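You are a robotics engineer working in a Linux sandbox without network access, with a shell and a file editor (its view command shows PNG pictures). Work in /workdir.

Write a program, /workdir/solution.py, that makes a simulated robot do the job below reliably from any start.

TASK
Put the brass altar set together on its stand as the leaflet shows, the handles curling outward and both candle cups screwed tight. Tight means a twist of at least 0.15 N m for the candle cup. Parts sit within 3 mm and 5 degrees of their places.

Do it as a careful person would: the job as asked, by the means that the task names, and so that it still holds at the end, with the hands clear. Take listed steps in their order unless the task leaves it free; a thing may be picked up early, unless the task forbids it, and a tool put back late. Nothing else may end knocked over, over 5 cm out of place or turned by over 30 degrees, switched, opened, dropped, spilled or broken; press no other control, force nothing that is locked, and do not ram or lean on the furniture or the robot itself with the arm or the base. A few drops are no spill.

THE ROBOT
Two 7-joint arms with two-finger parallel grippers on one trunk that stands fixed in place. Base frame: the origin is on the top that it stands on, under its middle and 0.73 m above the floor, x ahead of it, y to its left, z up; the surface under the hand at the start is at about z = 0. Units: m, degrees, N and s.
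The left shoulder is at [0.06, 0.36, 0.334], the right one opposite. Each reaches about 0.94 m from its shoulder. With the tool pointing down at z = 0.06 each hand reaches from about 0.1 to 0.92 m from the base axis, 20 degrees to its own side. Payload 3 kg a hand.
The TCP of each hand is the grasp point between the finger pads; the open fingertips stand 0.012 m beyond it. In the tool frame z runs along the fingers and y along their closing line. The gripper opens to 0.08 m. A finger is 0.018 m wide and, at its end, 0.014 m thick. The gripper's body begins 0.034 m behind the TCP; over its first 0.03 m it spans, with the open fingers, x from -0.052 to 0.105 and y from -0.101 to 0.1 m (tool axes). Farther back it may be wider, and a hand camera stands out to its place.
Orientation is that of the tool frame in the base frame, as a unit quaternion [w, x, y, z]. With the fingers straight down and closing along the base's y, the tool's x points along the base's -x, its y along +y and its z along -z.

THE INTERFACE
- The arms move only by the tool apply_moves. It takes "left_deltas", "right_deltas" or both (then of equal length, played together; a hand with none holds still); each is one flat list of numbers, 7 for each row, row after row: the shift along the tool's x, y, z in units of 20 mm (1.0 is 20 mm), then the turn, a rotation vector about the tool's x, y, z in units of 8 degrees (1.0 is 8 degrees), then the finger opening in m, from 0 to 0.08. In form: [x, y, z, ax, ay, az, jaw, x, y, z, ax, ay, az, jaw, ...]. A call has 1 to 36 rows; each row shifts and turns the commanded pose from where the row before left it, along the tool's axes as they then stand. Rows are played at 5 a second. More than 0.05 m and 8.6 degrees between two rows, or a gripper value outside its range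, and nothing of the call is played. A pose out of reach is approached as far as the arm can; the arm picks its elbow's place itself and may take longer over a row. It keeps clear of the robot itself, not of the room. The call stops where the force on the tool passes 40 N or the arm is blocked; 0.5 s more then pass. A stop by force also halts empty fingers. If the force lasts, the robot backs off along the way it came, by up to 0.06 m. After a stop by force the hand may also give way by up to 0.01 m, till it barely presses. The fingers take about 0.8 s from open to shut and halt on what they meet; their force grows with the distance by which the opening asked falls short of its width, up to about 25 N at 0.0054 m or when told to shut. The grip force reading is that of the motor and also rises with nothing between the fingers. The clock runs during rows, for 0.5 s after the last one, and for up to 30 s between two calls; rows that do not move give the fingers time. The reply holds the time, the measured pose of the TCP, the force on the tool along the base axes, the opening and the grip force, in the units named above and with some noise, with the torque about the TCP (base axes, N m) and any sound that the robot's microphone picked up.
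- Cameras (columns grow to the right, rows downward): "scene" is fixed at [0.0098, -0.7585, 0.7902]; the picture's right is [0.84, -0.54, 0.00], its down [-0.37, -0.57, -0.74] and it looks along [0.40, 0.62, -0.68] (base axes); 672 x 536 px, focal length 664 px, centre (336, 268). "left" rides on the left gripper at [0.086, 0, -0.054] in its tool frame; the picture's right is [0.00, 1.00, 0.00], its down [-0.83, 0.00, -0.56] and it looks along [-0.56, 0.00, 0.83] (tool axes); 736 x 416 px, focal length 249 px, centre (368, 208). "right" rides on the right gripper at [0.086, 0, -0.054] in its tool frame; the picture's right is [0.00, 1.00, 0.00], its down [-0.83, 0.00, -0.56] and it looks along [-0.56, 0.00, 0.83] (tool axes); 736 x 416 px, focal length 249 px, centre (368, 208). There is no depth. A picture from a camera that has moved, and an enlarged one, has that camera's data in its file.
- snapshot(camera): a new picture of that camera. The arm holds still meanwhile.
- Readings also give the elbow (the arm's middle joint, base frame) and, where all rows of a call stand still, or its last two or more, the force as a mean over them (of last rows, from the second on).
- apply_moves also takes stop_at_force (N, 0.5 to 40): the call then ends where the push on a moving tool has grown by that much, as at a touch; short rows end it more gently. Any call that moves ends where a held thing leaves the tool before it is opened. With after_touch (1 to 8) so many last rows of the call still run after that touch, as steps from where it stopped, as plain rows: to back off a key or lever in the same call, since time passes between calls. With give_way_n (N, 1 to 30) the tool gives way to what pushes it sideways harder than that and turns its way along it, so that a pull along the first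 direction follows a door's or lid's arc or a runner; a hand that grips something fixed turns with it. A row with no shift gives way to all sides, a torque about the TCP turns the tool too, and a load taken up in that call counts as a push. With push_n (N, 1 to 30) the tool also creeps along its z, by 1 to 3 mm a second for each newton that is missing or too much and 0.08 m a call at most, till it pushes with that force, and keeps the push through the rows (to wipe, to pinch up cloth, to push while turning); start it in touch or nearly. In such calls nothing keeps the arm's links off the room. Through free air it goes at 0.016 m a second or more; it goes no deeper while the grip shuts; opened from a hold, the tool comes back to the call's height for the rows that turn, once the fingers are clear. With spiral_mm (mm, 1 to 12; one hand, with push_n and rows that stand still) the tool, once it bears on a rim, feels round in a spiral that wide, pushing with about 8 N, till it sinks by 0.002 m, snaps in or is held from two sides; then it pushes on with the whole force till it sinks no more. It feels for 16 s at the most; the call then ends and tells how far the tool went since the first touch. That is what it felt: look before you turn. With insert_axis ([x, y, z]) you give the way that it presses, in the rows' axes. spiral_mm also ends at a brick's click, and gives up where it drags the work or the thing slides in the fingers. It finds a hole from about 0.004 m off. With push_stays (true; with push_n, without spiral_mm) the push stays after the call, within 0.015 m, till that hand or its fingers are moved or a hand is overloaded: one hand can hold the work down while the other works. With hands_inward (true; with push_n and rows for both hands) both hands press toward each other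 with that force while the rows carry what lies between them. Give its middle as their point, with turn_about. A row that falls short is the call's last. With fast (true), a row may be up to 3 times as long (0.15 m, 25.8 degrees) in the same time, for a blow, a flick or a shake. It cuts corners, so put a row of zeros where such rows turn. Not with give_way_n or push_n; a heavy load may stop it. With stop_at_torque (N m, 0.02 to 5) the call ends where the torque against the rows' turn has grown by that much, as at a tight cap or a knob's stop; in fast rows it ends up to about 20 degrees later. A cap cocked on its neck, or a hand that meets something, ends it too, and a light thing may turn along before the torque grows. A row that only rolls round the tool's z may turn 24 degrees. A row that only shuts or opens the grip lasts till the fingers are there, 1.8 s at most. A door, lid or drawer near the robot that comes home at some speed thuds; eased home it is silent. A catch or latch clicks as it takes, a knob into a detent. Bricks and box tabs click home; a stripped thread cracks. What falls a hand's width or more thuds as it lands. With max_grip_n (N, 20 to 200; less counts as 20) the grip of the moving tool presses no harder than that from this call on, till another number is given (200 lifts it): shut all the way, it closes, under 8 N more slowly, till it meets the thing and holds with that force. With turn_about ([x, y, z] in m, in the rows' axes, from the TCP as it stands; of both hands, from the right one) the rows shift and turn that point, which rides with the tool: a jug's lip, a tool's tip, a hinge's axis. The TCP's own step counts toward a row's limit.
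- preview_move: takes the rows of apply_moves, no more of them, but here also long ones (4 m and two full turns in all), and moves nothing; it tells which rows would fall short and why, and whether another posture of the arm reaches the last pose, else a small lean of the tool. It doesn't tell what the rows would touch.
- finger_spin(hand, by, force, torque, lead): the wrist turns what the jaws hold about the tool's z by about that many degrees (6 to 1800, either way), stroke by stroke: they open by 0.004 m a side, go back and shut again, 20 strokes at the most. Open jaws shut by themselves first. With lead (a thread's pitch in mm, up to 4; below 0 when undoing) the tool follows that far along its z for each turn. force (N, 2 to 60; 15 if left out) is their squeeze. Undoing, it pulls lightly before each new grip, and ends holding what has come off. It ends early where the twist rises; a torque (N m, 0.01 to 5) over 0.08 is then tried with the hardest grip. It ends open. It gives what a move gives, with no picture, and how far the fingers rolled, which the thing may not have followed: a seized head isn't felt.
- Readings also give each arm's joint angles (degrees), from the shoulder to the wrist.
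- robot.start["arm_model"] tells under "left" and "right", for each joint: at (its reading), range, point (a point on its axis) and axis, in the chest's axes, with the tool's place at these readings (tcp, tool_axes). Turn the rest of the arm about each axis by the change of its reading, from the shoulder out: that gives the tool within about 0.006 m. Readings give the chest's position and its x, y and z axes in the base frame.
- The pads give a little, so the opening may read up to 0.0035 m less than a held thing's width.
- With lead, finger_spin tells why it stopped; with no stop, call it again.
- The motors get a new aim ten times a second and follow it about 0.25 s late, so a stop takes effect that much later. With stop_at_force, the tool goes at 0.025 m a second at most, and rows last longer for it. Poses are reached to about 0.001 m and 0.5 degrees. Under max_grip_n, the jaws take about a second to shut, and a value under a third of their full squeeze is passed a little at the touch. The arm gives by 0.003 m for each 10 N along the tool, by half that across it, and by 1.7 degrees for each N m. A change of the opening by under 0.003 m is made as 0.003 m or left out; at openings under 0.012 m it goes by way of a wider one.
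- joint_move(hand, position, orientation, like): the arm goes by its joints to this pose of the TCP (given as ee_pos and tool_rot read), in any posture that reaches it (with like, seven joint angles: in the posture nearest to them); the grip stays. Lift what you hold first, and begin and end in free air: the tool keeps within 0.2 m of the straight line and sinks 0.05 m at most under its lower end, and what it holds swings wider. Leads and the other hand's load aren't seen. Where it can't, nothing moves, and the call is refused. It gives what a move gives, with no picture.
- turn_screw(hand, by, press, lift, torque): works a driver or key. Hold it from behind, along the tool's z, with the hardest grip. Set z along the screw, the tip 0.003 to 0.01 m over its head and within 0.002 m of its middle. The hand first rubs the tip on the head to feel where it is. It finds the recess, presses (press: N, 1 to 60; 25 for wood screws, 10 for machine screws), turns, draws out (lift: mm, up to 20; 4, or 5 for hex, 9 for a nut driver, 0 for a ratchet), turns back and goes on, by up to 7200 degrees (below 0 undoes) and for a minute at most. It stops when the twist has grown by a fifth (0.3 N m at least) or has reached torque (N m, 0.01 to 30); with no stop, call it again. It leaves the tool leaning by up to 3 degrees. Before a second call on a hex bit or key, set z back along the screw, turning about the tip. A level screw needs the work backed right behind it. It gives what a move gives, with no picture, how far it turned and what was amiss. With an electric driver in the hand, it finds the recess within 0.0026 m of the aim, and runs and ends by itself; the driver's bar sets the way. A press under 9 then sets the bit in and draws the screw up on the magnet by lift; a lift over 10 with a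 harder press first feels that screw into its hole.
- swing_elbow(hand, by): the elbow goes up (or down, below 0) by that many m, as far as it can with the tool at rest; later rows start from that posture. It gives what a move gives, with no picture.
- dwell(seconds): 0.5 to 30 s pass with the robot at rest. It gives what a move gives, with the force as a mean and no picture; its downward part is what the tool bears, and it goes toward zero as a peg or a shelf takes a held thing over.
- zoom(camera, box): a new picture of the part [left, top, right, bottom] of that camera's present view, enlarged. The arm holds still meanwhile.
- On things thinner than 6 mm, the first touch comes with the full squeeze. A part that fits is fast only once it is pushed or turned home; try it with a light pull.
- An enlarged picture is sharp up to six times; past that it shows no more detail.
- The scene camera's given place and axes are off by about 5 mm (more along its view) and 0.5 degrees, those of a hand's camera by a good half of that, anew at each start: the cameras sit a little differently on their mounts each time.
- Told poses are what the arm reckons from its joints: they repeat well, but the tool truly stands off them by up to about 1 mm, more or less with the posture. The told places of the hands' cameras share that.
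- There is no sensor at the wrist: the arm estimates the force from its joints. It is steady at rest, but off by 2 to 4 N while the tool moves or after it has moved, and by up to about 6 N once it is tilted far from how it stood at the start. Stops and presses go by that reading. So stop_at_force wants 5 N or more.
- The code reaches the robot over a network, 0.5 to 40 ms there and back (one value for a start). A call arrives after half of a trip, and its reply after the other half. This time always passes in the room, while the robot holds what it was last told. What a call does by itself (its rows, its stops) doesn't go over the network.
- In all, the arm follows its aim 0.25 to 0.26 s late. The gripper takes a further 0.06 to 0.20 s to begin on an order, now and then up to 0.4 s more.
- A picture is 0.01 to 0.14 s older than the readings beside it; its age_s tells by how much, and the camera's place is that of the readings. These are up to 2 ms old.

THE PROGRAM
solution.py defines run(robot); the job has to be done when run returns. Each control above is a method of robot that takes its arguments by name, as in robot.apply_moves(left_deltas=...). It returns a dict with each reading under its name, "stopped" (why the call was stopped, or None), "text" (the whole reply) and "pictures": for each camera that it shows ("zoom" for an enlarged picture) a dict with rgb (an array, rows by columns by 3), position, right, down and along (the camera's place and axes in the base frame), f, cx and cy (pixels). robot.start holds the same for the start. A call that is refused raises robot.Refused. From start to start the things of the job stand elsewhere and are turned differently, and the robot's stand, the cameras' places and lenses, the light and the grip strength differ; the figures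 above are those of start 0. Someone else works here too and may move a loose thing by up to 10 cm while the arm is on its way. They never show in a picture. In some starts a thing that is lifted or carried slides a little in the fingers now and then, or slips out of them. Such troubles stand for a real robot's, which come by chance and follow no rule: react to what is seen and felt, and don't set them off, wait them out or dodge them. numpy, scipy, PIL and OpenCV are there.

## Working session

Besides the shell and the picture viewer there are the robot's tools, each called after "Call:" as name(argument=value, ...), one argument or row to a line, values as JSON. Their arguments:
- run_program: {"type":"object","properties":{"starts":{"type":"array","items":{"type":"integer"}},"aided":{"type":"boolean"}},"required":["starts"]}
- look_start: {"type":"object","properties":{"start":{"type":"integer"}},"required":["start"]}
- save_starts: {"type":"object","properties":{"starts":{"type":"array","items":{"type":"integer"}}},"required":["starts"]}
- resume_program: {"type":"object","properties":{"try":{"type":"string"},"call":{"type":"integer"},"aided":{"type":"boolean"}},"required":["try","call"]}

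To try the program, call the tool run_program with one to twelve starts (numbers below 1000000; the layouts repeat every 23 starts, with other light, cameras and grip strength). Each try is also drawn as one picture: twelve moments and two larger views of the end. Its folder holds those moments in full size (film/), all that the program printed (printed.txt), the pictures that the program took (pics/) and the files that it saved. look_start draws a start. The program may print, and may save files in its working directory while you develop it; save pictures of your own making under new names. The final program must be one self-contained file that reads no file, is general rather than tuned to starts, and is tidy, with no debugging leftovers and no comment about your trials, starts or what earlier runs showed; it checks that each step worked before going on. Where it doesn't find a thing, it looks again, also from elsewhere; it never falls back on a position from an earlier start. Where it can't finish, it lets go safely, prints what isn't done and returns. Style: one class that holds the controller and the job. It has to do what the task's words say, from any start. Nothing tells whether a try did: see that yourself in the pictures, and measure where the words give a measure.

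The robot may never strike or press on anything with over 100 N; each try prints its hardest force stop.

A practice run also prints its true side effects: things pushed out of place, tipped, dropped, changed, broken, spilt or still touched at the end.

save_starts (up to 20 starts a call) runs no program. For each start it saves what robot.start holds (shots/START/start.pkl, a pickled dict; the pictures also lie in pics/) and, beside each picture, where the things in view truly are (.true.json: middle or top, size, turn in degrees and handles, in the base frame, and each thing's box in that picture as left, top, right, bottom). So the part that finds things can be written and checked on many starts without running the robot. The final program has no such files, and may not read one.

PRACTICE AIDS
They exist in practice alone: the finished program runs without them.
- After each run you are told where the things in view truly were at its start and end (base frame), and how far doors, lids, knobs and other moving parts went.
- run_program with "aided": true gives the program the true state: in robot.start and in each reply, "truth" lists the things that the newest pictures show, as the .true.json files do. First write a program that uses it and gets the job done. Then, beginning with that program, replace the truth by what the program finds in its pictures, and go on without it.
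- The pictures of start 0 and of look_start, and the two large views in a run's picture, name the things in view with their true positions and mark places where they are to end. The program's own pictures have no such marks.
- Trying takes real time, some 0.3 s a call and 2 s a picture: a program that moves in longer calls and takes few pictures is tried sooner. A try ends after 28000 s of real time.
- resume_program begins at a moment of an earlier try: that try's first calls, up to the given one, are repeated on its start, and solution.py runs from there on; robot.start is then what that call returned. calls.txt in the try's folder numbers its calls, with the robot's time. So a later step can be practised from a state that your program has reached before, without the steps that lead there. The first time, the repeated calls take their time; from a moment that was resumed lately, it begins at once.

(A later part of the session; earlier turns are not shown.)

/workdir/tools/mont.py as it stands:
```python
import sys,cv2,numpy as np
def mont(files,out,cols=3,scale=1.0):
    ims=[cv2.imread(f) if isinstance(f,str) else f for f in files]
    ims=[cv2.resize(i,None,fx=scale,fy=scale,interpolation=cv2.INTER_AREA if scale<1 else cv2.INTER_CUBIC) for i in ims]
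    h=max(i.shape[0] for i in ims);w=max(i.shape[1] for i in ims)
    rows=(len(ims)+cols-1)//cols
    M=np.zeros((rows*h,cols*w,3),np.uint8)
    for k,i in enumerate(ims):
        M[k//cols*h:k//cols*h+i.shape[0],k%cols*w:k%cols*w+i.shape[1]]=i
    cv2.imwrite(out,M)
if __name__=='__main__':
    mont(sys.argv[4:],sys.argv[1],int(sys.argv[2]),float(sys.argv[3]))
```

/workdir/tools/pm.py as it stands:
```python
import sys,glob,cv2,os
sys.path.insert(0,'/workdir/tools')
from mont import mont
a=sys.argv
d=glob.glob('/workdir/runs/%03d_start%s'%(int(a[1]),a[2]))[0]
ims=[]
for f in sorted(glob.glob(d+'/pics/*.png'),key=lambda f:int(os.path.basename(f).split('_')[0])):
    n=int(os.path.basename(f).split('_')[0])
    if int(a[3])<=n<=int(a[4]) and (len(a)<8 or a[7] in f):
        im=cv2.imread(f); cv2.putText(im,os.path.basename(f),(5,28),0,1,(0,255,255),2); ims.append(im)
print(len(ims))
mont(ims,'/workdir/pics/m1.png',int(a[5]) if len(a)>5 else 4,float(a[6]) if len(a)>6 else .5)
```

Call:
run_program(
  starts=[147,148,149,150,151,152,153,154,155,156,157,158],
  aided=false,
)

```text
start 147: the program ran to its end; ended at 1019 s after 686 calls; force stops 0; side effects: none; picture: runs/050_start147/film.png
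truly, at the start (base frame, m): brass censer middle [0.473, 0.27, 0.064], turned -90.0 degrees; censer handle middle [0.45, 0.076, 0.049], turned 90.0 degrees; censer handle middle [0.45, -0.087, 0.049], turned -90.0 degrees; censer lid middle [0.353, -0.391, 0.04], turned -97.0 degrees; candlestick stem middle [0.33, 0.215, 0.045], turned -90.0 degrees; drip pan middle [0.279, 0.289, 0.021], turned -35.0 degrees; red candle middle [0.45, 0.155, 0.05], turned -90.0 degrees; candlestick stem middle [0.357, -0.298, 0.045], turned -30.0 degrees; drip pan middle [0.476, -0.231, 0.021], turned 171.0 degrees; red candle middle [0.45, -0.165, 0.05], turned -90.0 degrees; candle cup middle [0.419, 0.386, 0.026], turned 58.0 degrees; candle cup middle [0.44, -0.384, 0.026], turned -124.0 degrees; altar set leaflet middle [0.64, -0.005, 0.133], turned -90.0 degrees; felt board middle [0.375, -0.005, 0.014], turned -90.0 degrees; rosewood stand middle [0.335, -0.005, 0.085], turned -90.0 degrees
truly, at the end (base frame, m): brass censer middle [0.335, -0.005, 0.081], turned -90.0 degrees; censer handle middle [0.335, 0.047, 0.13], turned 90.0 degrees; censer handle middle [0.336, -0.057, 0.13], turned -89.0 degrees; censer lid middle [0.335, -0.004, 0.152], turned -34.0 degrees; candlestick stem middle [0.335, 0.118, 0.097], turned -67.0 degrees; drip pan middle [0.335, 0.117, 0.139], turned -80.0 degrees; red candle middle [0.336, 0.117, 0.201], turned -105.0 degrees; candlestick stem middle [0.334, -0.126, 0.097], turned -53.0 degrees; drip pan middle [0.335, -0.127, 0.139], turned 165.0 degrees; red candle middle [0.335, -0.127, 0.201], turned -90.0 degrees; candle cup middle [0.335, 0.117, 0.164], turned -3.0 degrees; candle cup middle [0.335, -0.127, 0.164], turned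 -2.0 degrees
truly, parts that move: herb spinner crank turns from 0 (shut) to 360 (open) degrees: -0 at the start, -0 to -0 on the way, -0 at the end
The altar set is assembled.

start 148: the program ran to its end; ended at 1021 s after 673 calls; force stops 0; side effects: none; picture: runs/050_start148/film.png
truly, at the start (base frame, m): brass censer middle [0.478, 0.315, 0.064], turned 92.0 degrees; censer handle middle [0.45, 0.076, 0.049], turned 90.0 degrees; censer handle middle [0.45, -0.087, 0.049], turned -90.0 degrees; censer lid middle [0.316, -0.428, 0.04], turned 14.0 degrees; candlestick stem middle [0.271, 0.195, 0.045], turned 155.0 degrees; drip pan middle [0.327, 0.378, 0.021], turned -2.0 degrees; red candle middle [0.45, 0.155, 0.05], turned -90.0 degrees; candlestick stem middle [0.51, -0.298, 0.045], turned -142.0 degrees; drip pan middle [0.411, -0.334, 0.021], turned -78.0 degrees; red candle middle [0.45, -0.165, 0.05], turned -90.0 degrees; candle cup middle [0.366, 0.261, 0.026], turned 3.0 degrees; candle cup middle [0.413, -0.237, 0.026], turned -111.0 degrees; altar set leaflet middle [0.64, -0.005, 0.133], turned -90.0 degrees; felt board middle [0.375, -0.005, 0.014], turned -90.0 degrees; rosewood stand middle [0.335, -0.005, 0.085], turned -90.0 degrees
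truly, at the end (base frame, m): brass censer middle [0.334, -0.004, 0.081], turned -90.0 degrees; censer handle middle [0.334, 0.049, 0.13], turned 90.0 degrees; censer handle middle [0.335, -0.056, 0.13], turned -90.0 degrees; censer lid middle [0.334, -0.003, 0.152], turned 73.0 degrees; candlestick stem middle [0.335, 0.118, 0.097], turned 138.0 degrees; drip pan middle [0.334, 0.118, 0.139], turned 59.0 degrees; red candle middle [0.335, 0.117, 0.201], turned -105.0 degrees; candlestick stem middle [0.335, -0.127, 0.097], turned -142.0 degrees; drip pan middle [0.334, -0.127, 0.139], turned -79.0 degrees; red candle middle [0.334, -0.127, 0.201], turned -90.0 degrees; candle cup middle [0.335, 0.117, 0.164], turned 31.0 degrees; candle cup middle [0.335, -0.127, 0.164], turned -77.0 degrees; herb spinner crank middle [0.503, 0.735, 0.248], turned to -0.0 degrees (shut 0.0, open 360.0); lime middle [0.23, 0.68, 0.111], turned -80.0 degrees; kumquat middle [0.31, 0.68, 0.105], turned -93.0 degrees; sponge middle [0.25, 0.77, 0.106]
truly, parts that move: herb spinner crank turns from 0 (shut) to 360 (open) degrees: -0 at the start, -0 to -0 on the way, -0 at the end
The altar set is assembled.

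start 149: the program ran to its end; ended at 1172 s after 757 calls; force stops 0; side effects: none; picture: runs/050_start149/film.png
truly, at the start (base frame, m): brass censer middle [0.393, 0.342, 0.064], turned -153.0 degrees; censer handle middle [0.45, 0.177, 0.049], turned 90.0 degrees; censer handle middle [0.45, 0.013, 0.049], turned -90.0 degrees; candlestick stem middle [0.248, 0.279, 0.045], turned 154.0 degrees; drip pan middle [0.314, 0.535, 0.017], turned 51.0 degrees; red candle middle [0.45, 0.255, 0.05], turned -90.0 degrees; candlestick stem middle [0.397, -0.156, 0.045], turned 30.0 degrees; drip pan middle [0.467, -0.228, 0.021], turned -180.0 degrees; red candle middle [0.45, -0.065, 0.05], turned -90.0 degrees; candle cup middle [0.477, 0.47, 0.026], turned 63.0 degrees; candle cup middle [0.462, -0.132, 0.026], turned -142.0 degrees; altar set leaflet middle [0.64, 0.095, 0.133], turned -90.0 degrees; rosewood stand middle [0.335, 0.095, 0.085], turned -90.0 degrees; felt board middle [0.375, 0.095, 0.014], turned -90.0 degrees
truly, at the end (base frame, m): brass censer middle [0.335, 0.094, 0.081], turned -90.0 degrees; censer handle middle [0.335, 0.147, 0.13], turned 90.0 degrees; censer handle middle [0.335, 0.042, 0.13], turned -90.0 degrees; censer lid middle [0.334, 0.094, 0.152], turned 79.0 degrees; candlestick stem middle [0.335, 0.217, 0.097], turned -158.0 degrees; drip pan middle [0.335, 0.218, 0.139], turned 105.0 degrees; red candle middle [0.335, 0.217, 0.201], turned -75.0 degrees; drip pan middle [0.335, -0.027, 0.139], turned 180.0 degrees; red candle middle [0.335, -0.026, 0.201], turned -75.0 degrees; candle cup middle [0.335, 0.217, 0.164], turned -45.0 degrees; candle cup middle [0.335, -0.027, 0.164], turned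 -1.0 degrees; lime middle [0.23, 0.78, 0.111], turned -80.0 degrees; kumquat middle [0.31, 0.78, 0.105], turned -93.0 degrees
The altar set is assembled.

start 150: the program ran to its end; ended at 1281 s after 857 calls; force stops 1, the hardest at 40 N; side effects: none; picture: runs/050_start150/film.png
truly, at the start (base frame, m): brass censer middle [0.618, 0.387, 0.042], turned -112.0 degrees; censer handle middle [0.45, 0.226, 0.049], turned 90.0 degrees; censer handle middle [0.45, 0.063, 0.049], turned -90.0 degrees; censer lid middle [0.246, -0.125, 0.04], turned 119.0 degrees; candlestick stem middle [0.33, 0.365, 0.045], turned -90.0 degrees; drip pan middle [0.271, 0.477, 0.021], turned -40.0 degrees; red candle middle [0.45, 0.305, 0.05], turned -90.0 degrees; candlestick stem middle [0.473, -0.253, 0.045], turned 174.0 degrees; drip pan middle [0.359, -0.159, 0.021], turned -110.0 degrees; red candle middle [0.45, -0.015, 0.05], turned -90.0 degrees; candle cup middle [0.44, 0.537, 0.026], turned 179.0 degrees; candle cup middle [0.38, -0.282, 0.026], turned -8.0 degrees; altar set leaflet middle [0.637, 0.14, 0.133], turned -89.0 degrees; felt board middle [0.375, 0.145, 0.014], turned -90.0 degrees; rosewood stand middle [0.335, 0.145, 0.085], turned -90.0 degrees; herb spinner crank middle [0.503, 0.885, 0.248], turned to -0.0 degrees (shut 0.0, open 360.0)
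truly, at the end (base frame, m): brass censer middle [0.335, 0.145, 0.081], turned -90.0 degrees; censer handle middle [0.335, 0.198, 0.13], turned 91.0 degrees; censer handle middle [0.336, 0.093, 0.13], turned -89.0 degrees; censer lid middle [0.334, 0.145, 0.152], turned 134.0 degrees; candlestick stem middle [0.335, 0.266, 0.097], turned -90.0 degrees; drip pan middle [0.335, 0.267, 0.139], turned -40.0 degrees; red candle middle [0.335, 0.267, 0.201], turned -60.0 degrees; candlestick stem middle [0.335, 0.023, 0.097], turned 174.0 degrees; drip pan middle [0.335, 0.023, 0.139], turned -95.0 degrees; red candle middle [0.335, 0.023, 0.201], turned 67.0 degrees; candle cup middle [0.335, 0.267, 0.164], turned -50.0 degrees; candle cup middle [0.335, 0.023, 0.164], turned -50.0 degrees; herb spinner crank middle [0.503, 0.885, 0.248], turned to -0.0 degrees (shut 0.0, open 360.0); lime middle [0.23, 0.83, 0.111], turned -80.0 degrees; kumquat middle [0.31, 0.83, 0.105], turned -93.0 degrees
truly, parts that move: herb spinner crank turns from 0 (shut) to 360 (open) degrees: -0 at the start, -0 to -0 on the way, -0 at the end
The lid slipped out of the fingers.
The cup slipped out of the fingers.
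The altar set is assembled.

start 151: the program ran to its end; ended at 1208 s after 779 calls; force stops 0; side effects: none; picture: runs/050_start151/film.png
truly, at the start (base frame, m): brass censer middle [0.373, 0.369, 0.064], turned 143.0 degrees; censer handle middle [0.45, 0.077, 0.049], turned 90.0 degrees; censer handle middle [0.45, -0.087, 0.049], turned -90.0 degrees; censer lid middle [0.317, -0.382, 0.04], turned 97.0 degrees; candlestick stem middle [0.347, 0.252, 0.045], turned 38.0 degrees; drip pan middle [0.245, 0.271, 0.021], turned 51.0 degrees; red candle middle [0.45, 0.155, 0.05], turned -90.0 degrees; candlestick stem middle [0.471, -0.312, 0.045], turned 48.0 degrees; drip pan middle [0.393, -0.326, 0.021], turned -7.0 degrees; red candle middle [0.45, -0.165, 0.05], turned -90.0 degrees; candle cup middle [0.486, 0.418, 0.026], turned -135.0 degrees; candle cup middle [0.39, -0.492, 0.014], turned 93.0 degrees; altar set leaflet middle [0.64, -0.005, 0.133], turned -90.0 degrees; felt board middle [0.375, -0.005, 0.014], turned -90.0 degrees; rosewood stand middle [0.335, -0.005, 0.085], turned -90.0 degrees
truly, at the end (base frame, m): brass censer middle [0.335, -0.006, 0.081], turned -90.0 degrees; censer handle middle [0.334, 0.047, 0.13], turned 90.0 degrees; censer handle middle [0.335, -0.058, 0.13], turned -90.0 degrees; censer lid middle [0.334, -0.006, 0.152], turned 158.0 degrees; candlestick stem middle [0.334, 0.116, 0.097], turned 23.0 degrees; drip pan middle [0.335, 0.117, 0.139], turned 43.0 degrees; red candle middle [0.334, 0.116, 0.201], turned -105.0 degrees; candlestick stem middle [0.334, -0.128, 0.097], turned 53.0 degrees; drip pan middle [0.334, -0.127, 0.139], turned 8.0 degrees; red candle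 middle [0.335, -0.127, 0.201], turned -90.0 degrees; candle cup middle [0.335, 0.117, 0.164], turned 15.0 degrees; candle cup middle [0.335, -0.127, 0.164], turned 118.0 degrees; herb spinner crank middle [0.503, 0.735, 0.248], turned to -0.0 degrees (shut 0.0, open 360.0); lime middle [0.23, 0.68, 0.111], turned -80.0 degrees; kumquat middle [0.31, 0.68, 0.105], turned -93.0 degrees; sponge middle [0.25, 0.77, 0.106]
truly, parts that move: herb spinner crank turns from 0 (shut) to 360 (open) degrees: -0 at the start, -0 to -0 on the way, -0 at the end
The candle slipped out of the fingers.
The altar set is assembled.

start 152: the program ran to its end; ended at 998 s after 640 calls; force stops 0; side effects: none; picture: runs/050_start152/film.png
truly, at the start (base frame, m): brass censer middle [0.441, 0.401, 0.064], turned 89.0 degrees; censer handle middle [0.45, 0.176, 0.049], turned 90.0 degrees; censer handle middle [0.45, 0.013, 0.049], turned -90.0 degrees; censer lid middle [0.231, -0.139, 0.04], turned 5.0 degrees; candlestick stem middle [0.287, 0.509, 0.045], turned -131.0 degrees; drip pan middle [0.312, 0.345, 0.021], turned 71.0 degrees; red candle middle [0.45, 0.255, 0.05], turned -90.0 degrees; candlestick stem middle [0.462, -0.14, 0.045], turned 134.0 degrees; drip pan middle [0.36, -0.135, 0.021], turned 115.0 degrees; red candle middle [0.45, -0.065, 0.05], turned -90.0 degrees; candle cup middle [0.365, 0.549, 0.014], turned 111.0 degrees; candle cup middle [0.405, -0.366, 0.014], turned -78.0 degrees; altar set leaflet middle [0.641, 0.128, 0.133], turned -90.0 degrees; rosewood stand middle [0.335, 0.095, 0.085], turned -90.0 degrees; felt board middle [0.375, 0.095, 0.014], turned -90.0 degrees
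truly, at the end (base frame, m): brass censer middle [0.336, 0.094, 0.081], turned -89.0 degrees; censer handle middle [0.336, 0.146, 0.13], turned 91.0 degrees; censer handle middle [0.337, 0.042, 0.13], turned -89.0 degrees; censer lid middle [0.337, 0.094, 0.152], turned 21.0 degrees; candlestick stem middle [0.335, 0.217, 0.097], turned -150.0 degrees; drip pan middle [0.335, 0.216, 0.139], turned 87.0 degrees; red candle middle [0.335, 0.216, 0.201], turned -75.0 degrees; candlestick stem middle [0.336, -0.027, 0.097], turned 144.0 degrees; drip pan middle [0.337, -0.028, 0.139], turned 115.0 degrees; red candle middle [0.336, -0.027, 0.201], turned -75.0 degrees; candle cup middle [0.335, 0.217, 0.164], turned 89.0 degrees; candle cup middle [0.337, -0.027, 0.164], turned 15.0 degrees
The altar set is assembled.

start 153: the program ran to its end; ended at 1034 s after 691 calls; force stops 1, the hardest at 40 N; side effects: none; picture: runs/050_start153/film.png
truly, at the start (base frame, m): brass censer middle [0.485, 0.385, 0.064], turned 70.0 degrees; censer handle middle [0.45, 0.127, 0.049], turned 90.0 degrees; censer handle middle [0.45, -0.037, 0.049], turned -90.0 degrees; censer lid middle [0.31, -0.402, 0.034], turned 139.0 degrees; candlestick stem middle [0.254, 0.399, 0.045], turned 32.0 degrees; drip pan middle [0.266, 0.333, 0.021], turned -84.0 degrees; red candle middle [0.45, 0.205, 0.05], turned -90.0 degrees; candlestick stem middle [0.359, -0.226, 0.045], turned -38.0 degrees; drip pan middle [0.447, -0.349, 0.021], turned -2.0 degrees; red candle middle [0.45, -0.115, 0.05], turned -90.0 degrees; candle cup middle [0.37, 0.434, 0.026], turned 171.0 degrees; candle cup middle [0.379, -0.284, 0.026], turned -114.0 degrees;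 altar set leaflet middle [0.642, 0.028, 0.133], turned -90.0 degrees; rosewood stand middle [0.335, 0.045, 0.085], turned -90.0 degrees; felt board middle [0.375, 0.045, 0.014], turned -90.0 degrees
truly, at the end (base frame, m): brass censer middle [0.335, 0.045, 0.081], turned -89.0 degrees; censer handle middle [0.336, -0.007, 0.13], turned -90.0 degrees; censer lid middle [0.334, 0.045, 0.152], turned -149.0 degrees; candlestick stem middle [0.334, -0.077, 0.097], turned -38.0 degrees; drip pan middle [0.334, -0.076, 0.139], turned 43.0 degrees; red candle middle [0.334, -0.077, 0.201], turned -90.0 degrees; candle cup middle [0.334, -0.077, 0.164], turned -22.0 degrees; herb spinner crank middle [0.503, 0.785, 0.248], turned to -0.0 degrees (shut 0.0, open 360.0); lime middle [0.23, 0.73, 0.111], turned -80.0 degrees; kumquat middle [0.31, 0.73, 0.105], turned -93.0 degrees; sponge middle [0.25, 0.82, 0.106]
truly, parts that move: herb spinner crank turns from 0 (shut) to 360 (open) degrees: -0 at the start, -0 to -0 on the way, -0 at the end
The altar set is assembled.

start 154: the program ran to its end; ended at 1104 s after 709 calls; force stops 0; side effects: none; picture: runs/050_start154/film.png
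truly, at the start (base frame, m): brass censer middle [0.479, 0.442, 0.064], turned 64.0 degrees; censer handle middle [0.45, 0.177, 0.049], turned 90.0 degrees; censer handle middle [0.45, 0.013, 0.049], turned -90.0 degrees; censer lid middle [0.298, -0.138, 0.04], turned -49.0 degrees; candlestick stem middle [0.274, 0.487, 0.045], turned 153.0 degrees; drip pan middle [0.256, 0.335, 0.021], turned 124.0 degrees; red candle middle [0.45, 0.255, 0.05], turned -90.0 degrees; candlestick stem middle [0.453, -0.141, 0.045], turned -169.0 degrees; drip pan middle [0.497, -0.245, 0.021], turned -81.0 degrees; red candle middle [0.45, -0.065, 0.05], turned -90.0 degrees; candle cup middle [0.372, 0.433, 0.026], turned 23.0 degrees; candle cup middle [0.368, -0.175, 0.026], turned 174.0 degrees; altar set leaflet middle [0.64, 0.095, 0.133], turned -90.0 degrees; rosewood stand middle [0.335, 0.095, 0.085], turned -90.0 degrees; felt board middle [0.375, 0.095, 0.014], turned -90.0 degrees
truly, at the end (base frame, m): brass censer middle [0.335, 0.094, 0.081], turned -91.0 degrees; censer handle middle [0.335, 0.147, 0.13], turned 90.0 degrees; censer handle middle [0.334, 0.042, 0.13], turned -91.0 degrees; censer lid middle [0.334, 0.095, 0.152], turned -35.0 degrees; candlestick stem middle [0.335, 0.216, 0.097], turned 131.0 degrees; drip pan middle [0.335, 0.217, 0.139], turned 123.0 degrees; red candle middle [0.335, 0.216, 0.201], turned -75.0 degrees; candlestick stem middle [0.334, -0.027, 0.097], turned -169.0 degrees; drip pan middle [0.334, -0.027, 0.139], turned -96.0 degrees; red candle middle [0.335, -0.027, 0.201], turned -75.0 degrees; candle cup middle [0.335, 0.217, 0.164], turned 31.0 degrees; candle cup middle [0.335, -0.027, 0.164], turned -25.0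 degrees
The altar set is assembled.

start 155: the program ran to its end; ended at 1075 s after 690 calls; force stops 0; side effects: none; picture: runs/050_start155/film.png
truly, at the start (base frame, m): brass censer middle [0.448, 0.423, 0.064], turned 4.0 degrees; censer handle middle [0.45, 0.227, 0.049], turned 90.0 degrees; censer handle middle [0.45, 0.063, 0.049], turned -90.0 degrees; censer lid middle [0.286, -0.113, 0.04], turned -96.0 degrees; candlestick stem middle [0.317, 0.456, 0.045], turned -67.0 degrees; drip pan middle [0.262, 0.377, 0.021], turned 106.0 degrees; red candle middle [0.45, 0.305, 0.05], turned -90.0 degrees; candlestick stem middle [0.499, -0.213, 0.045], turned 81.0 degrees; drip pan middle [0.409, -0.203, 0.021], turned -26.0 degrees; red candle middle [0.45, -0.015, 0.05], turned -90.0 degrees; candle cup middle [0.327, 0.617, 0.014], turned -47.0 degrees; candle cup middle [0.375, -0.303, 0.014], turned -176.0 degrees; altar set leaflet middle [0.64, 0.145, 0.133], turned -90.0 degrees; felt board middle [0.375, 0.145, 0.014], turned -90.0 degrees; rosewood stand middle [0.335, 0.145, 0.085], turned -90.0 degrees
truly, at the end (base frame, m): brass censer middle [0.334, 0.145, 0.081], turned -90.0 degrees; censer handle middle [0.334, 0.198, 0.13], turned 91.0 degrees; censer handle middle [0.335, 0.093, 0.13], turned -89.0 degrees; censer lid middle [0.333, 0.146, 0.152], turned -81.0 degrees; candlestick stem middle [0.335, 0.266, 0.097], turned -74.0 degrees; drip pan middle [0.335, 0.267, 0.139], turned 106.0 degrees; red candle middle [0.335, 0.266, 0.201], turned -60.0 degrees; candlestick stem middle [0.334, 0.023, 0.097], turned 81.0 degrees; drip pan middle [0.335, 0.022, 0.139], turned -26.0 degrees; red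 candle middle [0.334, 0.023, 0.201], turned -90.0 degrees; candle cup middle [0.335, 0.267, 0.164], turned -179.0 degrees; candle cup middle [0.335, 0.023, 0.164], turned -99.0 degrees
The altar set is assembled.

start 156: the program ran to its end; ended at 1037 s after 690 calls; force stops 0; side effects: none; picture: runs/050_start156/film.png
truly, at the start (base frame, m): brass censer middle [0.485, 0.356, 0.064], turned -8.0 degrees; censer handle middle [0.45, 0.077, 0.049], turned 90.0 degrees; censer handle middle [0.45, -0.086, 0.049], turned -90.0 degrees; censer lid middle [0.327, -0.376, 0.04], turned -55.0 degrees; candlestick stem middle [0.245, -0.077, 0.045], turned 136.0 degrees; drip pan middle [0.262, 0.291, 0.021], turned -98.0 degrees; red candle middle [0.45, 0.155, 0.05], turned -90.0 degrees; candlestick stem middle [0.437, -0.278, 0.045], turned -93.0 degrees; drip pan middle [0.506, -0.29, 0.022], turned 88.0 degrees; red candle middle [0.45, -0.165, 0.05], turned -90.0 degrees; candle cup middle [0.405, 0.235, 0.026], turned -65.0 degrees; candle cup middle [0.497, -0.402, 0.026], turned -16.0 degrees; altar set leaflet middle [0.64, -0.005, 0.133], turned -90.0 degrees; rosewood stand middle [0.335, -0.005, 0.085], turned -90.0 degrees; felt board middle [0.375, -0.005, 0.014], turned -90.0 degrees
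truly, at the end (base frame, m): brass censer middle [0.334, -0.004, 0.081], turned -90.0 degrees; censer handle middle [0.335, 0.048, 0.13], turned 90.0 degrees; censer handle middle [0.334, -0.057, 0.13], turned -90.0 degrees; censer lid middle [0.334, -0.004, 0.152], turned 5.0 degrees; candlestick stem middle [0.335, 0.118, 0.097], turned -7.0 degrees; drip pan middle [0.336, 0.118, 0.139], turned -143.0 degrees; red candle middle [0.336, 0.117, 0.201], turned -105.0 degrees; candlestick stem middle [0.334, -0.127, 0.097], turned -96.0 degrees; drip pan middle [0.334, -0.127, 0.139], turned 54.0 degrees; red candle middle [0.334, -0.127, 0.201], turned -91.0 degrees; candle cup middle [0.335, 0.117, 0.164], turned 27.0 degrees; candle cup middle [0.334, -0.127, 0.164], turned -75.0 degrees; lime middle [0.23, 0.68, 0.111], turned -80.0 degrees; kumquat middle [0.31, 0.68, 0.105], turned -93.0 degrees; sponge middle [0.25, 0.77, 0.106]
truly, parts that move: herb spinner crank turns from 0 (shut) to 360 (open) degrees: -0 at the start, -0 to -0 on the way, -0 at the end
The altar set is assembled.

start 157: the program ran to its end; ended at 476 s after 335 calls; force stops 0; side effects: none; picture: runs/050_start157/film.png
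truly, at the start (base frame, m): brass censer middle [0.615, 0.397, 0.042], turned 75.0 degrees; censer handle middle [0.4, 0.177, 0.049], turned 90.0 degrees; censer handle middle [0.4, 0.013, 0.049], turned -90.0 degrees; censer lid middle [0.207, -0.134, 0.04], turned 145.0 degrees; candlestick stem middle [0.221, 0.407, 0.045], turned -74.0 degrees; drip pan middle [0.213, 0.476, 0.021], turned 5.0 degrees; red candle middle [0.4, 0.255, 0.05], turned -90.0 degrees; candlestick stem middle [0.458, -0.285, 0.045], turned 36.0 degrees; drip pan middle [0.414, -0.214, 0.021], turned 85.0 degrees; red candle middle [0.4, -0.065, 0.05], turned -90.0 degrees; candle cup middle [0.375, 0.562, 0.014], turned 38.0 degrees; candle cup middle [0.394, -0.317, 0.026], turned 76.0 degrees; altar set leaflet middle [0.59, 0.095, 0.133], turned -90.0 degrees; felt board middle [0.325, 0.095, 0.014], turned -90.0 degrees; rosewood stand middle [0.285, 0.095, 0.085], turned -90.0 degrees
truly, at the end (base frame, m): brass censer middle [0.286, 0.094, 0.081], turned -90.0 degrees; censer handle middle [0.286, 0.146, 0.13], turned 90.0 degrees; censer handle middle [0.286, 0.042, 0.13], turned -90.0 degrees; censer lid middle [0.208, -0.134, 0.04], turned 140.0 degrees; candlestick stem middle [0.221, 0.407, 0.045], turned -74.0 degrees; drip pan middle [0.213, 0.476, 0.021], turned 5.0 degrees; red candle middle [0.4, 0.255, 0.05], turned -90.0 degrees; candlestick stem middle [0.458, -0.285, 0.045], turned 36.0 degrees; drip pan middle [0.414, -0.214, 0.021], turned 85.0 degrees; red candle middle [0.4, -0.065, 0.05], turned -90.0 degrees; candle cup middle [0.375, 0.562, 0.014], turned 38.0 degrees; candle cup middle [0.398, -0.317, 0.026], turned -3.0 degrees
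The lid slipped out of the fingers.
Not done: lid, left stem, right stem, left pan, right pan, left cup, right cup, left candle, right candle

start 158: the program ran to its end; ended at 1292 s after 839 calls; force stops 0; side effects: none; picture: runs/050_start158/film.png
truly, at the start (base frame, m): brass censer middle [0.434, 0.393, 0.064], turned 14.0 degrees; censer handle middle [0.45, 0.177, 0.049], turned 90.0 degrees; censer handle middle [0.45, 0.013, 0.049], turned -90.0 degrees; censer lid middle [0.265, -0.145, 0.04], turned -138.0 degrees; candlestick stem middle [0.305, 0.483, 0.045], turned 175.0 degrees; drip pan middle [0.233, 0.339, 0.021], turned -81.0 degrees; red candle middle [0.45, 0.255, 0.05], turned -90.0 degrees; candlestick stem middle [0.464, -0.324, 0.045], turned -130.0 degrees; drip pan middle [0.434, -0.141, 0.021], turned 155.0 degrees; red candle middle [0.45, -0.065, 0.05], turned -90.0 degrees; candle cup middle [0.557, 0.392, 0.014], turned 76.0 degrees; candle cup middle [0.379, -0.375, 0.014], turned -101.0 degrees; altar set leaflet middle [0.64, 0.095, 0.133], turned -90.0 degrees
truly, at the end (base frame, m): brass censer middle [0.335, 0.095, 0.081], turned -90.0 degrees; censer handle middle [0.334, 0.147, 0.13], turned 90.0 degrees; censer handle middle [0.335, 0.042, 0.13], turned -90.0 degrees; censer lid middle [0.334, 0.094, 0.152], turned -122.0 degrees; candlestick stem middle [0.334, 0.217, 0.097], turned 166.0 degrees; drip pan middle [0.336, 0.217, 0.139], turned -67.0 degrees; red candle middle [0.335, 0.217, 0.201], turned -75.0 degrees; candlestick stem middle [0.335, -0.027, 0.097], turned -130.0 degrees; drip pan middle [0.335, -0.027, 0.139], turned 166.0 degrees; red candle middle [0.335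, -0.026, 0.201], turned -75.0 degrees; candle cup middle [0.335, 0.217, 0.164], turned -86.0 degrees; candle cup middle [0.335, -0.027, 0.164], turned 121.0 degrees; lime middle [0.23, 0.78, 0.111], turned -80.0 degrees
truly, parts that move: herb spinner crank turns from 0 (shut) to 360 (open) degrees: -0 at the start, -0 to -0 on the way, -0 at the end
The pan slipped out of the fingers.
The altar set is assembled.
```

```bash
cd /workdir
awk '$2>345{printf "%s@%d%s ",$1,$2,substr($4,1,1)}' runs/050_start157/calls.txt | cut -c1-1500; echo; ls runs/050_start157/pics | grep png | tail -32 | tr '\n' ' '; grep -h "lid" runs/044_start134/out.txt | grep "plan\|approach" | cut -c1-100; python3 tools/pm.py 50 153 $(ls runs/050_start153/pics | grep png | tail -10 | head -1 | cut -d_ -f1) 9999 5 .3
```

```text
231@346a 232@346z 233@348j 234@348z 235@350j 236@350z 237@352j 238@355j 239@355z 240@357j 241@357z 242@359j 243@360j 244@360z 245@363j 246@365j 247@365z 248@367s 249@368a 250@370j 251@372j 252@373a 253@373z 254@373s 255@375a 256@377a 257@378a 258@379a 259@380a 260@382a 261@383a 262@383z 263@384j 264@384z 265@385a 266@386a 267@387a 268@388a 269@390a 270@391a 271@393a 272@393z 273@395j 274@395z 275@397j 276@397z 277@400j 278@402j 279@402z 280@405j 281@406j 282@406z 283@407j 284@408j 285@410j 286@411j 287@411z 288@412j 289@413j 290@415j 291@415j 292@416z 293@417s 294@420j 295@420z 296@422j 297@423j 298@423z 299@425j 300@426j 301@426z 302@427s 303@432j 304@433j 305@435j 306@437a 307@438j 308@441j 309@443j 310@445j 311@446a 312@446z 313@446s 314@448a 315@450a 316@451a 317@452a 318@453a 319@455a 320@456a 321@457j 322@458j 323@458z 324@459j 325@461j 326@462j 327@463z 328@465j 329@467j 330@468j 331@468z 332@469s 333@472j 334@474j 335@476j 

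256_zoom.png 258_right.png 267_zoom.png 269_zoom.png 271_zoom.png 274_zoom.png 276_zoom.png 279_zoom.png 283_zoom.png 284_right.png 289_zoom.png 290_right.png 298_zoom.png 301_zoom.png 309_zoom.png 311_zoom.png 313_zoom.png 316_zoom.png 320_zoom.png 325_zoom.png 330_zoom.png 331_right.png 333_zoom.png 336_zoom.png 339_zoom.png 340_right.png 351_zoom.png 352_left.png 363_zoom.png 367_zoom.png 371_zoom.png 372_left.png [338 793] plan lid 2 1 0.6 0.6
[357 806] approach lid left 15 open 0.037 cost 0.0
10
```

View /workdir/pics/m1.png

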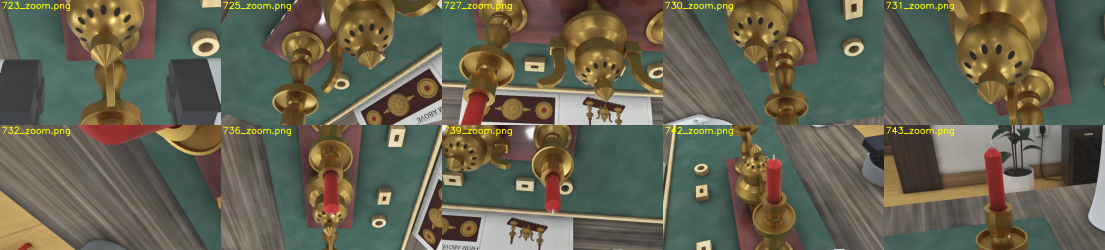

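```bash
cd /workdir && cmp solution.py final_v4.py && echo same && wc -l src/*.py && cat src/70_job.py
```

```text
same
   102 src/10_head.py
   208 src/20_shapes.py
   304 src/30_arm.py
   187 src/40_see.py
   401 src/50_find.py
   403 src/60_handle.py
   251 src/70_job.py
     4 src/99_run.py
  1860 total

    # ------------------------------------------------------------ the job

    def seated(self, kind, side):
        """The part of a kind that sits in the middle or on that side, or None; the stand itself is there too."""
        return next((thing for thing in self.things if thing["kind"] == kind and
                     (thing["side"] in (0, side) or kind == "stand")), None)

    def seat(self, kind, side):
        """The pose in which a part belongs."""
        base, height = SEATS[kind][:2]
        place = turn(Z, 90 - 90 * side) @ shift(0, EAR_Y, 0) if kind == "handle" else shift(0, side * ROD_Y, 0)
        return self.seated(base, side)["pose"] @ place @ shift(0, 0, height)

    def take_aim(self, kind, side, views):
        """Corrects the stand's place by what views show next to a seat; tells whether they agree with some place."""
        agree = True
        for mark in (self.seated(name, side) for name in SEATS[kind][3]):
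            found = self.measure(mark, views, (0.002, 0.002, 0.001, 0.1, 0.1, 0.5))
            if found["count"] > 40 and found["match"] > 0.55 or found["count"] > 30 and found["match"] > 0.9:
                before, pose = mark["pose"], self.upright(mark, found["pose"])
                move = pose @ inverse(before) if mark is self.stand else shift((pose - before)[:3, 3])
                if mark["side"]:
                    far_rod = self.seat("stem", -side)[:3, 3]
                    swing = heading(side * (pose[:3, 3] - far_rod)) - heading(side * (before[:3, 3] - far_rod))
                    move = about(pose[:3, 3], turn(Z, swing)) @ move
                self.move_stand(move)
                mark["pose"] = pose
                return True
            agree &= found["count"] <= 40
        return agree

    def push_home(self, thing, goal):
        """Lowers a held part into its seat, feeling for the way in if it lands on a rim; tells whether it sits."""
        hand, depth = thing["hand"], SEATS[thing["kind"]][2]
        tool = goal @ inverse(thing["grip"])
        self.creep(hand, tool, np.outer(depth + np.array([0.015, 0.008, 0.003]), Z), 10)
        height, felt = self.tool(hand)[2, 3] - tool[2, 3], False
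        home = np.clip(0.15 * depth, 0.0025, 0.0045)
        for _ in range(7):
            start, before = self.tool(hand), height
            end, stride = (0.006, 0.004) if height > 0.015 else (-0.007, 0.0025)
            stopped = self.slide(hand, shift(0, 0, end - height) @ start, stride=stride, stop_at_force=10)
            height = self.tool(hand)[2, 3] - tool[2, 3]
            self.show(hand, "pressed %s miss %s" % (((self.tool(hand) - tool)[:3, 3] * 1000).round(1), self.miss.round(1)))
            if not self.holds(hand) or height < (home if stopped else 0):
                return self.holds(hand) and bool(stopped) and height > -0.003
            if before - height < 0.001:
                if felt or height > depth + 0.006:
                    self.bumps += not felt
                    return height < min(0.6 * depth, 0.006)
                self.play(hand, [np.zeros(6)] * 3, push_n=9, spiral_mm=2.5, insert_axis=(-start[2, :3]).tolist())
                self.show(hand, "spiral %s %s" % ((self.tool(hand) - tool)[:3, 3] * 1000, self.state["text"].split("]]")[-1].replace("\n", " ")))
                height, felt = self.tool(hand)[2, 3] - tool[2, 3], True
                if height < home:
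                    return self.holds(hand) and height > -0.003
        return False

    def put_on(self, thing, side, way_up):
        """Sets a held part on its seat and lets go; tells whether it did."""
        hand, kind = thing["hand"], thing["kind"]
        rise, looked = SEATS[kind][2] + 0.025, False
        for _ in range(5):
            seat = self.seat(kind, side)
            goal, opening = self.carry_to(thing, seat @ way_up, rise, kind in ROUND)
            if goal is None:
                return False
            points = self.skin(self.seated(SEATS[kind][3][0], side))
            points = points[np.linalg.norm((points - seat[:3, 3])[:, :2], axis=1) < (0.1 if side else 0.2)]
            view = self.photo(hand, np.r_[self.skin(thing), points])
            if not self.measure_grip(thing, view):
                continue
            if not self.take_aim(kind, side, [view]) and not looked:
                views = self.close_views(seat[:3, 3], 0.15 if kind == "censer" else 0.06, (30, 30, 45), [hand])
                looked = bool(views) and self.take_aim(kind, side, views)
                self.note("looked", looked, len(views))
                if not looked:
                    self.relocate_stand()
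                continue
            goal = self.seat(kind, side) @ inverse(seat) @ goal
            above = (goal @ inverse(thing["grip"]))[2, 3] + rise
            if self.push_home(thing, goal) or not self.lift(hand, above - self.tool(hand)[2, 3]) and self.holds(hand):
                self.let_go(thing, opening)
                return True
            if not self.holds(hand):
                return False
            if self.over_felt(thing):
                self.measure_grip(thing, self.photo(hand, self.skin(thing)))
            looked = False
        return False

    def check_seat(self, thing, side, felt=True):
        """Looks whether a part is in its place, askew there or gone, and notes which. If it was felt to sit there,
        it is taken to be there unless the pictures show otherwise."""
        kind, hand = thing["kind"], self.working
        seat = self.seat(kind, side)
        released = thing["pose"]
        thing.update(pose=seat, side=side)

        def in_place(pose):
            offset, slack = (pose - seat)[:3, 3], 2 if kind == "cup" else 1
            return (np.linalg.norm(offset[:2]) < 0.004 and abs(offset[2]) < 0.0025 * slack
                    and (lean(pose) if kind in ROUND else apart(pose, seat)[1]) < 5 * slack)

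        found = self.measure(thing, [self.photo(hand, self.skin(thing))], (0.0015, 0.0015, 0.001, 1, 1, 2))
        if found["count"] < 60 or found["match"] < 0.65 or not in_place(found["pose"]):
            views = self.close_views(self.middle(thing), 0.07, (35, 45, 45), [hand])
            found = self.measure(thing, views, (0.0015, 0.0015, 0.001, 1, 1, 2))
            for view in views:
                view["blind"] = self.blind(view, self.others(thing))
            thing["doubtful"] = True
            self.tried = []
            rise = shift(0, 0, min(SEATS[kind][2], 0.015) / 2)
            poses = [released, rise @ seat, rise @ rise @ seat]
            if kind == "cup":
                poses += [seat @ turn(Z, angle) @ shift(0.016, 0, -0.003) for angle in ALL_ROUND[::2]]
            other = max((self.trial(kind, pose, views) for pose in poses),
                        key=lambda trial: trial["match"] * min(trial["count"], 60))
            filled, seen, _ = self.filling(kind, seat, views)
            thing["doubtful"] = False
            self.note("askew?", "%.2f" % other["match"], other["count"], (other["pose"] - seat)[:3, 3] * 1000, "lean %.1f" % lean(other["pose"]), "fill %.2f" % (filled / seen))
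            if other["match"] > max(0.55, found["match"] + 0.15) and other["count"] > 40:
                found = other
                if not in_place(found["pose"]):
                    thing.update(pose=found["pose"], side=None)
            elif found["match"] < 0.45 and (filled < 0.55 * seen - 1e-6 or not felt):
                self.note("not there", kind)
                self.forget(thing)
                return False
        if thing["side"] is not None and found["match"] > 0.6 and in_place(found["pose"]):
            thing["pose"] = self.upright(thing, found["pose"])
        self.note("seat", kind, thing["side"], (thing["pose"] - seat)[:3, 3] * 1000, "lean %.1f" % lean(found["pose"]))
        return thing["side"] is not None

    def bring(self, thing, side):
        """Takes a part to its seat or a step toward it; tells whether there was a way to try.

        A pan that lies upside down goes onto its rod as it is, since only there can a hand take it from the side.
        """
        if self.under_leaflet(thing["kind"], thing["pose"]) and self.pull_clear(thing):
            return True
        over = thing["kind"] == "pan" and lean(thing["pose"]) > 90 and thing["pose"][2, 3] < ROD_TOP / 2
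        way_up = FLIPPED if over else UPRIGHT
        seat = self.seat(thing["kind"], side) @ way_up
        way = self.plan(thing, seat)
        if way is None:
            return self.pull_clear(thing)
        station, pose, grips = way
        if self.take(thing, station, grips):
            hand = thing["hand"]
            if pose is seat and self.put_on(thing, side, way_up):
                if not over:
                    self.check_seat(thing, side)
            elif self.holds(hand):
                self.put_aside(thing, [] if pose is seat else [pose])
        return True

    def fit_part(self, kind, side):
        """Brings a part of this kind to its seat; tells whether it sits there."""
        self.failures, self.alarms = [], []
        passed = 0
        for _ in range(12):
            if self.seated(kind, side) or self.bumps > MOST_BUMPS:
                break
            self.settle_doubts()
            seat = self.seat(kind, side)
            if self.missing() != self.lost or not self.loose(kind):
                if kind in self.missing() and self.check_seat(self.add(kind, seat), side, felt=False):
                    break
                self.search()
            candidates = sorted(self.loose(kind), key=lambda thing: np.linalg.norm(self.middle(thing) - seat[:3, 3]))
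            if passed >= len(candidates):
                break
            thing = self.inspect(candidates[passed])
            if thing is not None and thing["kind"] == kind and not self.audit([self.photo(self.working)]):
                passed += not self.bring(thing, side)
        return self.seated(kind, side) is not None

    def spin(self, hand, degrees):
        """Turns a cup, two turns at a time, till it is tight or has turned so far; tells whether it came tight."""
        way, to_go = float(np.sign(degrees)), abs(degrees)
        while to_go > 10:
            reply = self.call("finger_spin", hand=hand, by=way * min(to_go, 720), force=15, torque=TWIST,
                              lead=way * PITCH)
            self.show(hand, "spun %s " % reply.get("fingers rolled") + reply["text"].split("]]")[-1].replace("\n", " "))
            if reply["stopped"]:
                return "torque asked for" in reply["stopped"]
            to_go -= max(abs(reply["fingers rolled"]), 90)
        return False

    def tighten(self, side):
        """Screws down the cup that stands on a rod; tells whether it is home and tight."""
        cup = self.seated("cup", side)
        home = self.stand["pose"] @ shift(0, side * ROD_Y, CUP_HOME)
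        cocked = False
        for _ in range(3):
            station = self.station(cup, cup["pose"], 0.05, GRIPS["cup"]["styles"] == 0)
            ways = [way[1:] for way in self.best_grips("cup", station, station) if np.isfinite(way[0])]
            chosen = self.approach(cup, station, ways)
            if chosen is None:
                if self.check_seat(cup, side):
                    continue
                return False
            hand, number = chosen
            if cocked:
                self.spin(hand, -400)
            tight = self.spin(hand, 2800)
            self.set_jaw(hand, station["openings"][number])
            self.slide(hand, self.tool(hand) @ STANDOFF, stride=0.012)
            cup["pose"] = shift(0, 0, 0.0015) @ home
            views = self.close_views(self.middle(cup), 0.04, (20, 25), [hand])
            found = self.measure(cup, views, (0.002, 0.002, 0.003, 2, 2, 2))
            high = found["match"] > 0.6 and found["pose"][2, 3] > home[2, 3] + 0.002
            if tight and not high:
                cup["pose"] = home
                return True
            cocked = tight
        return False

    def assemble(self, steps):
        """Works through the steps in their order, taking each off the list once it is done."""
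        while steps:
            kind, side = steps[0]
            self.note("=======", kind, side)
            if not any(self.fit_part(kind, side) and (kind != "cup" or self.tighten(side)) for _ in range(2)):
                return
            steps.pop(0)

    def upset(self):
        """The steps of the loosely fitted parts on top that no longer sit in their places."""
        self.note("======= review")
        return [(kind, side) for kind, side in STEPS if kind in ("handle", "lid", "candle")
                and not self.check_seat(self.seated(kind, side), side)]

    def run(self):
        steps = list(STEPS)
        try:
            if self.survey():
                self.assemble(steps)
            if not steps:
                steps = self.upset()
                self.assemble(steps)
        except self.robot.Refused as refusal:
            print("A move was refused:", refusal)
        for hand in HANDS:
            if self.holds(hand):
                self.put_aside(self.load[hand])
        for hand in HANDS:
            self.work_with(hand)
        names = [{1: "left ", 0: "", -1: "right "}[side] + kind for kind, side in steps]
        print("Not done: " + ", ".join(names) if names else "The altar set is assembled.")
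```

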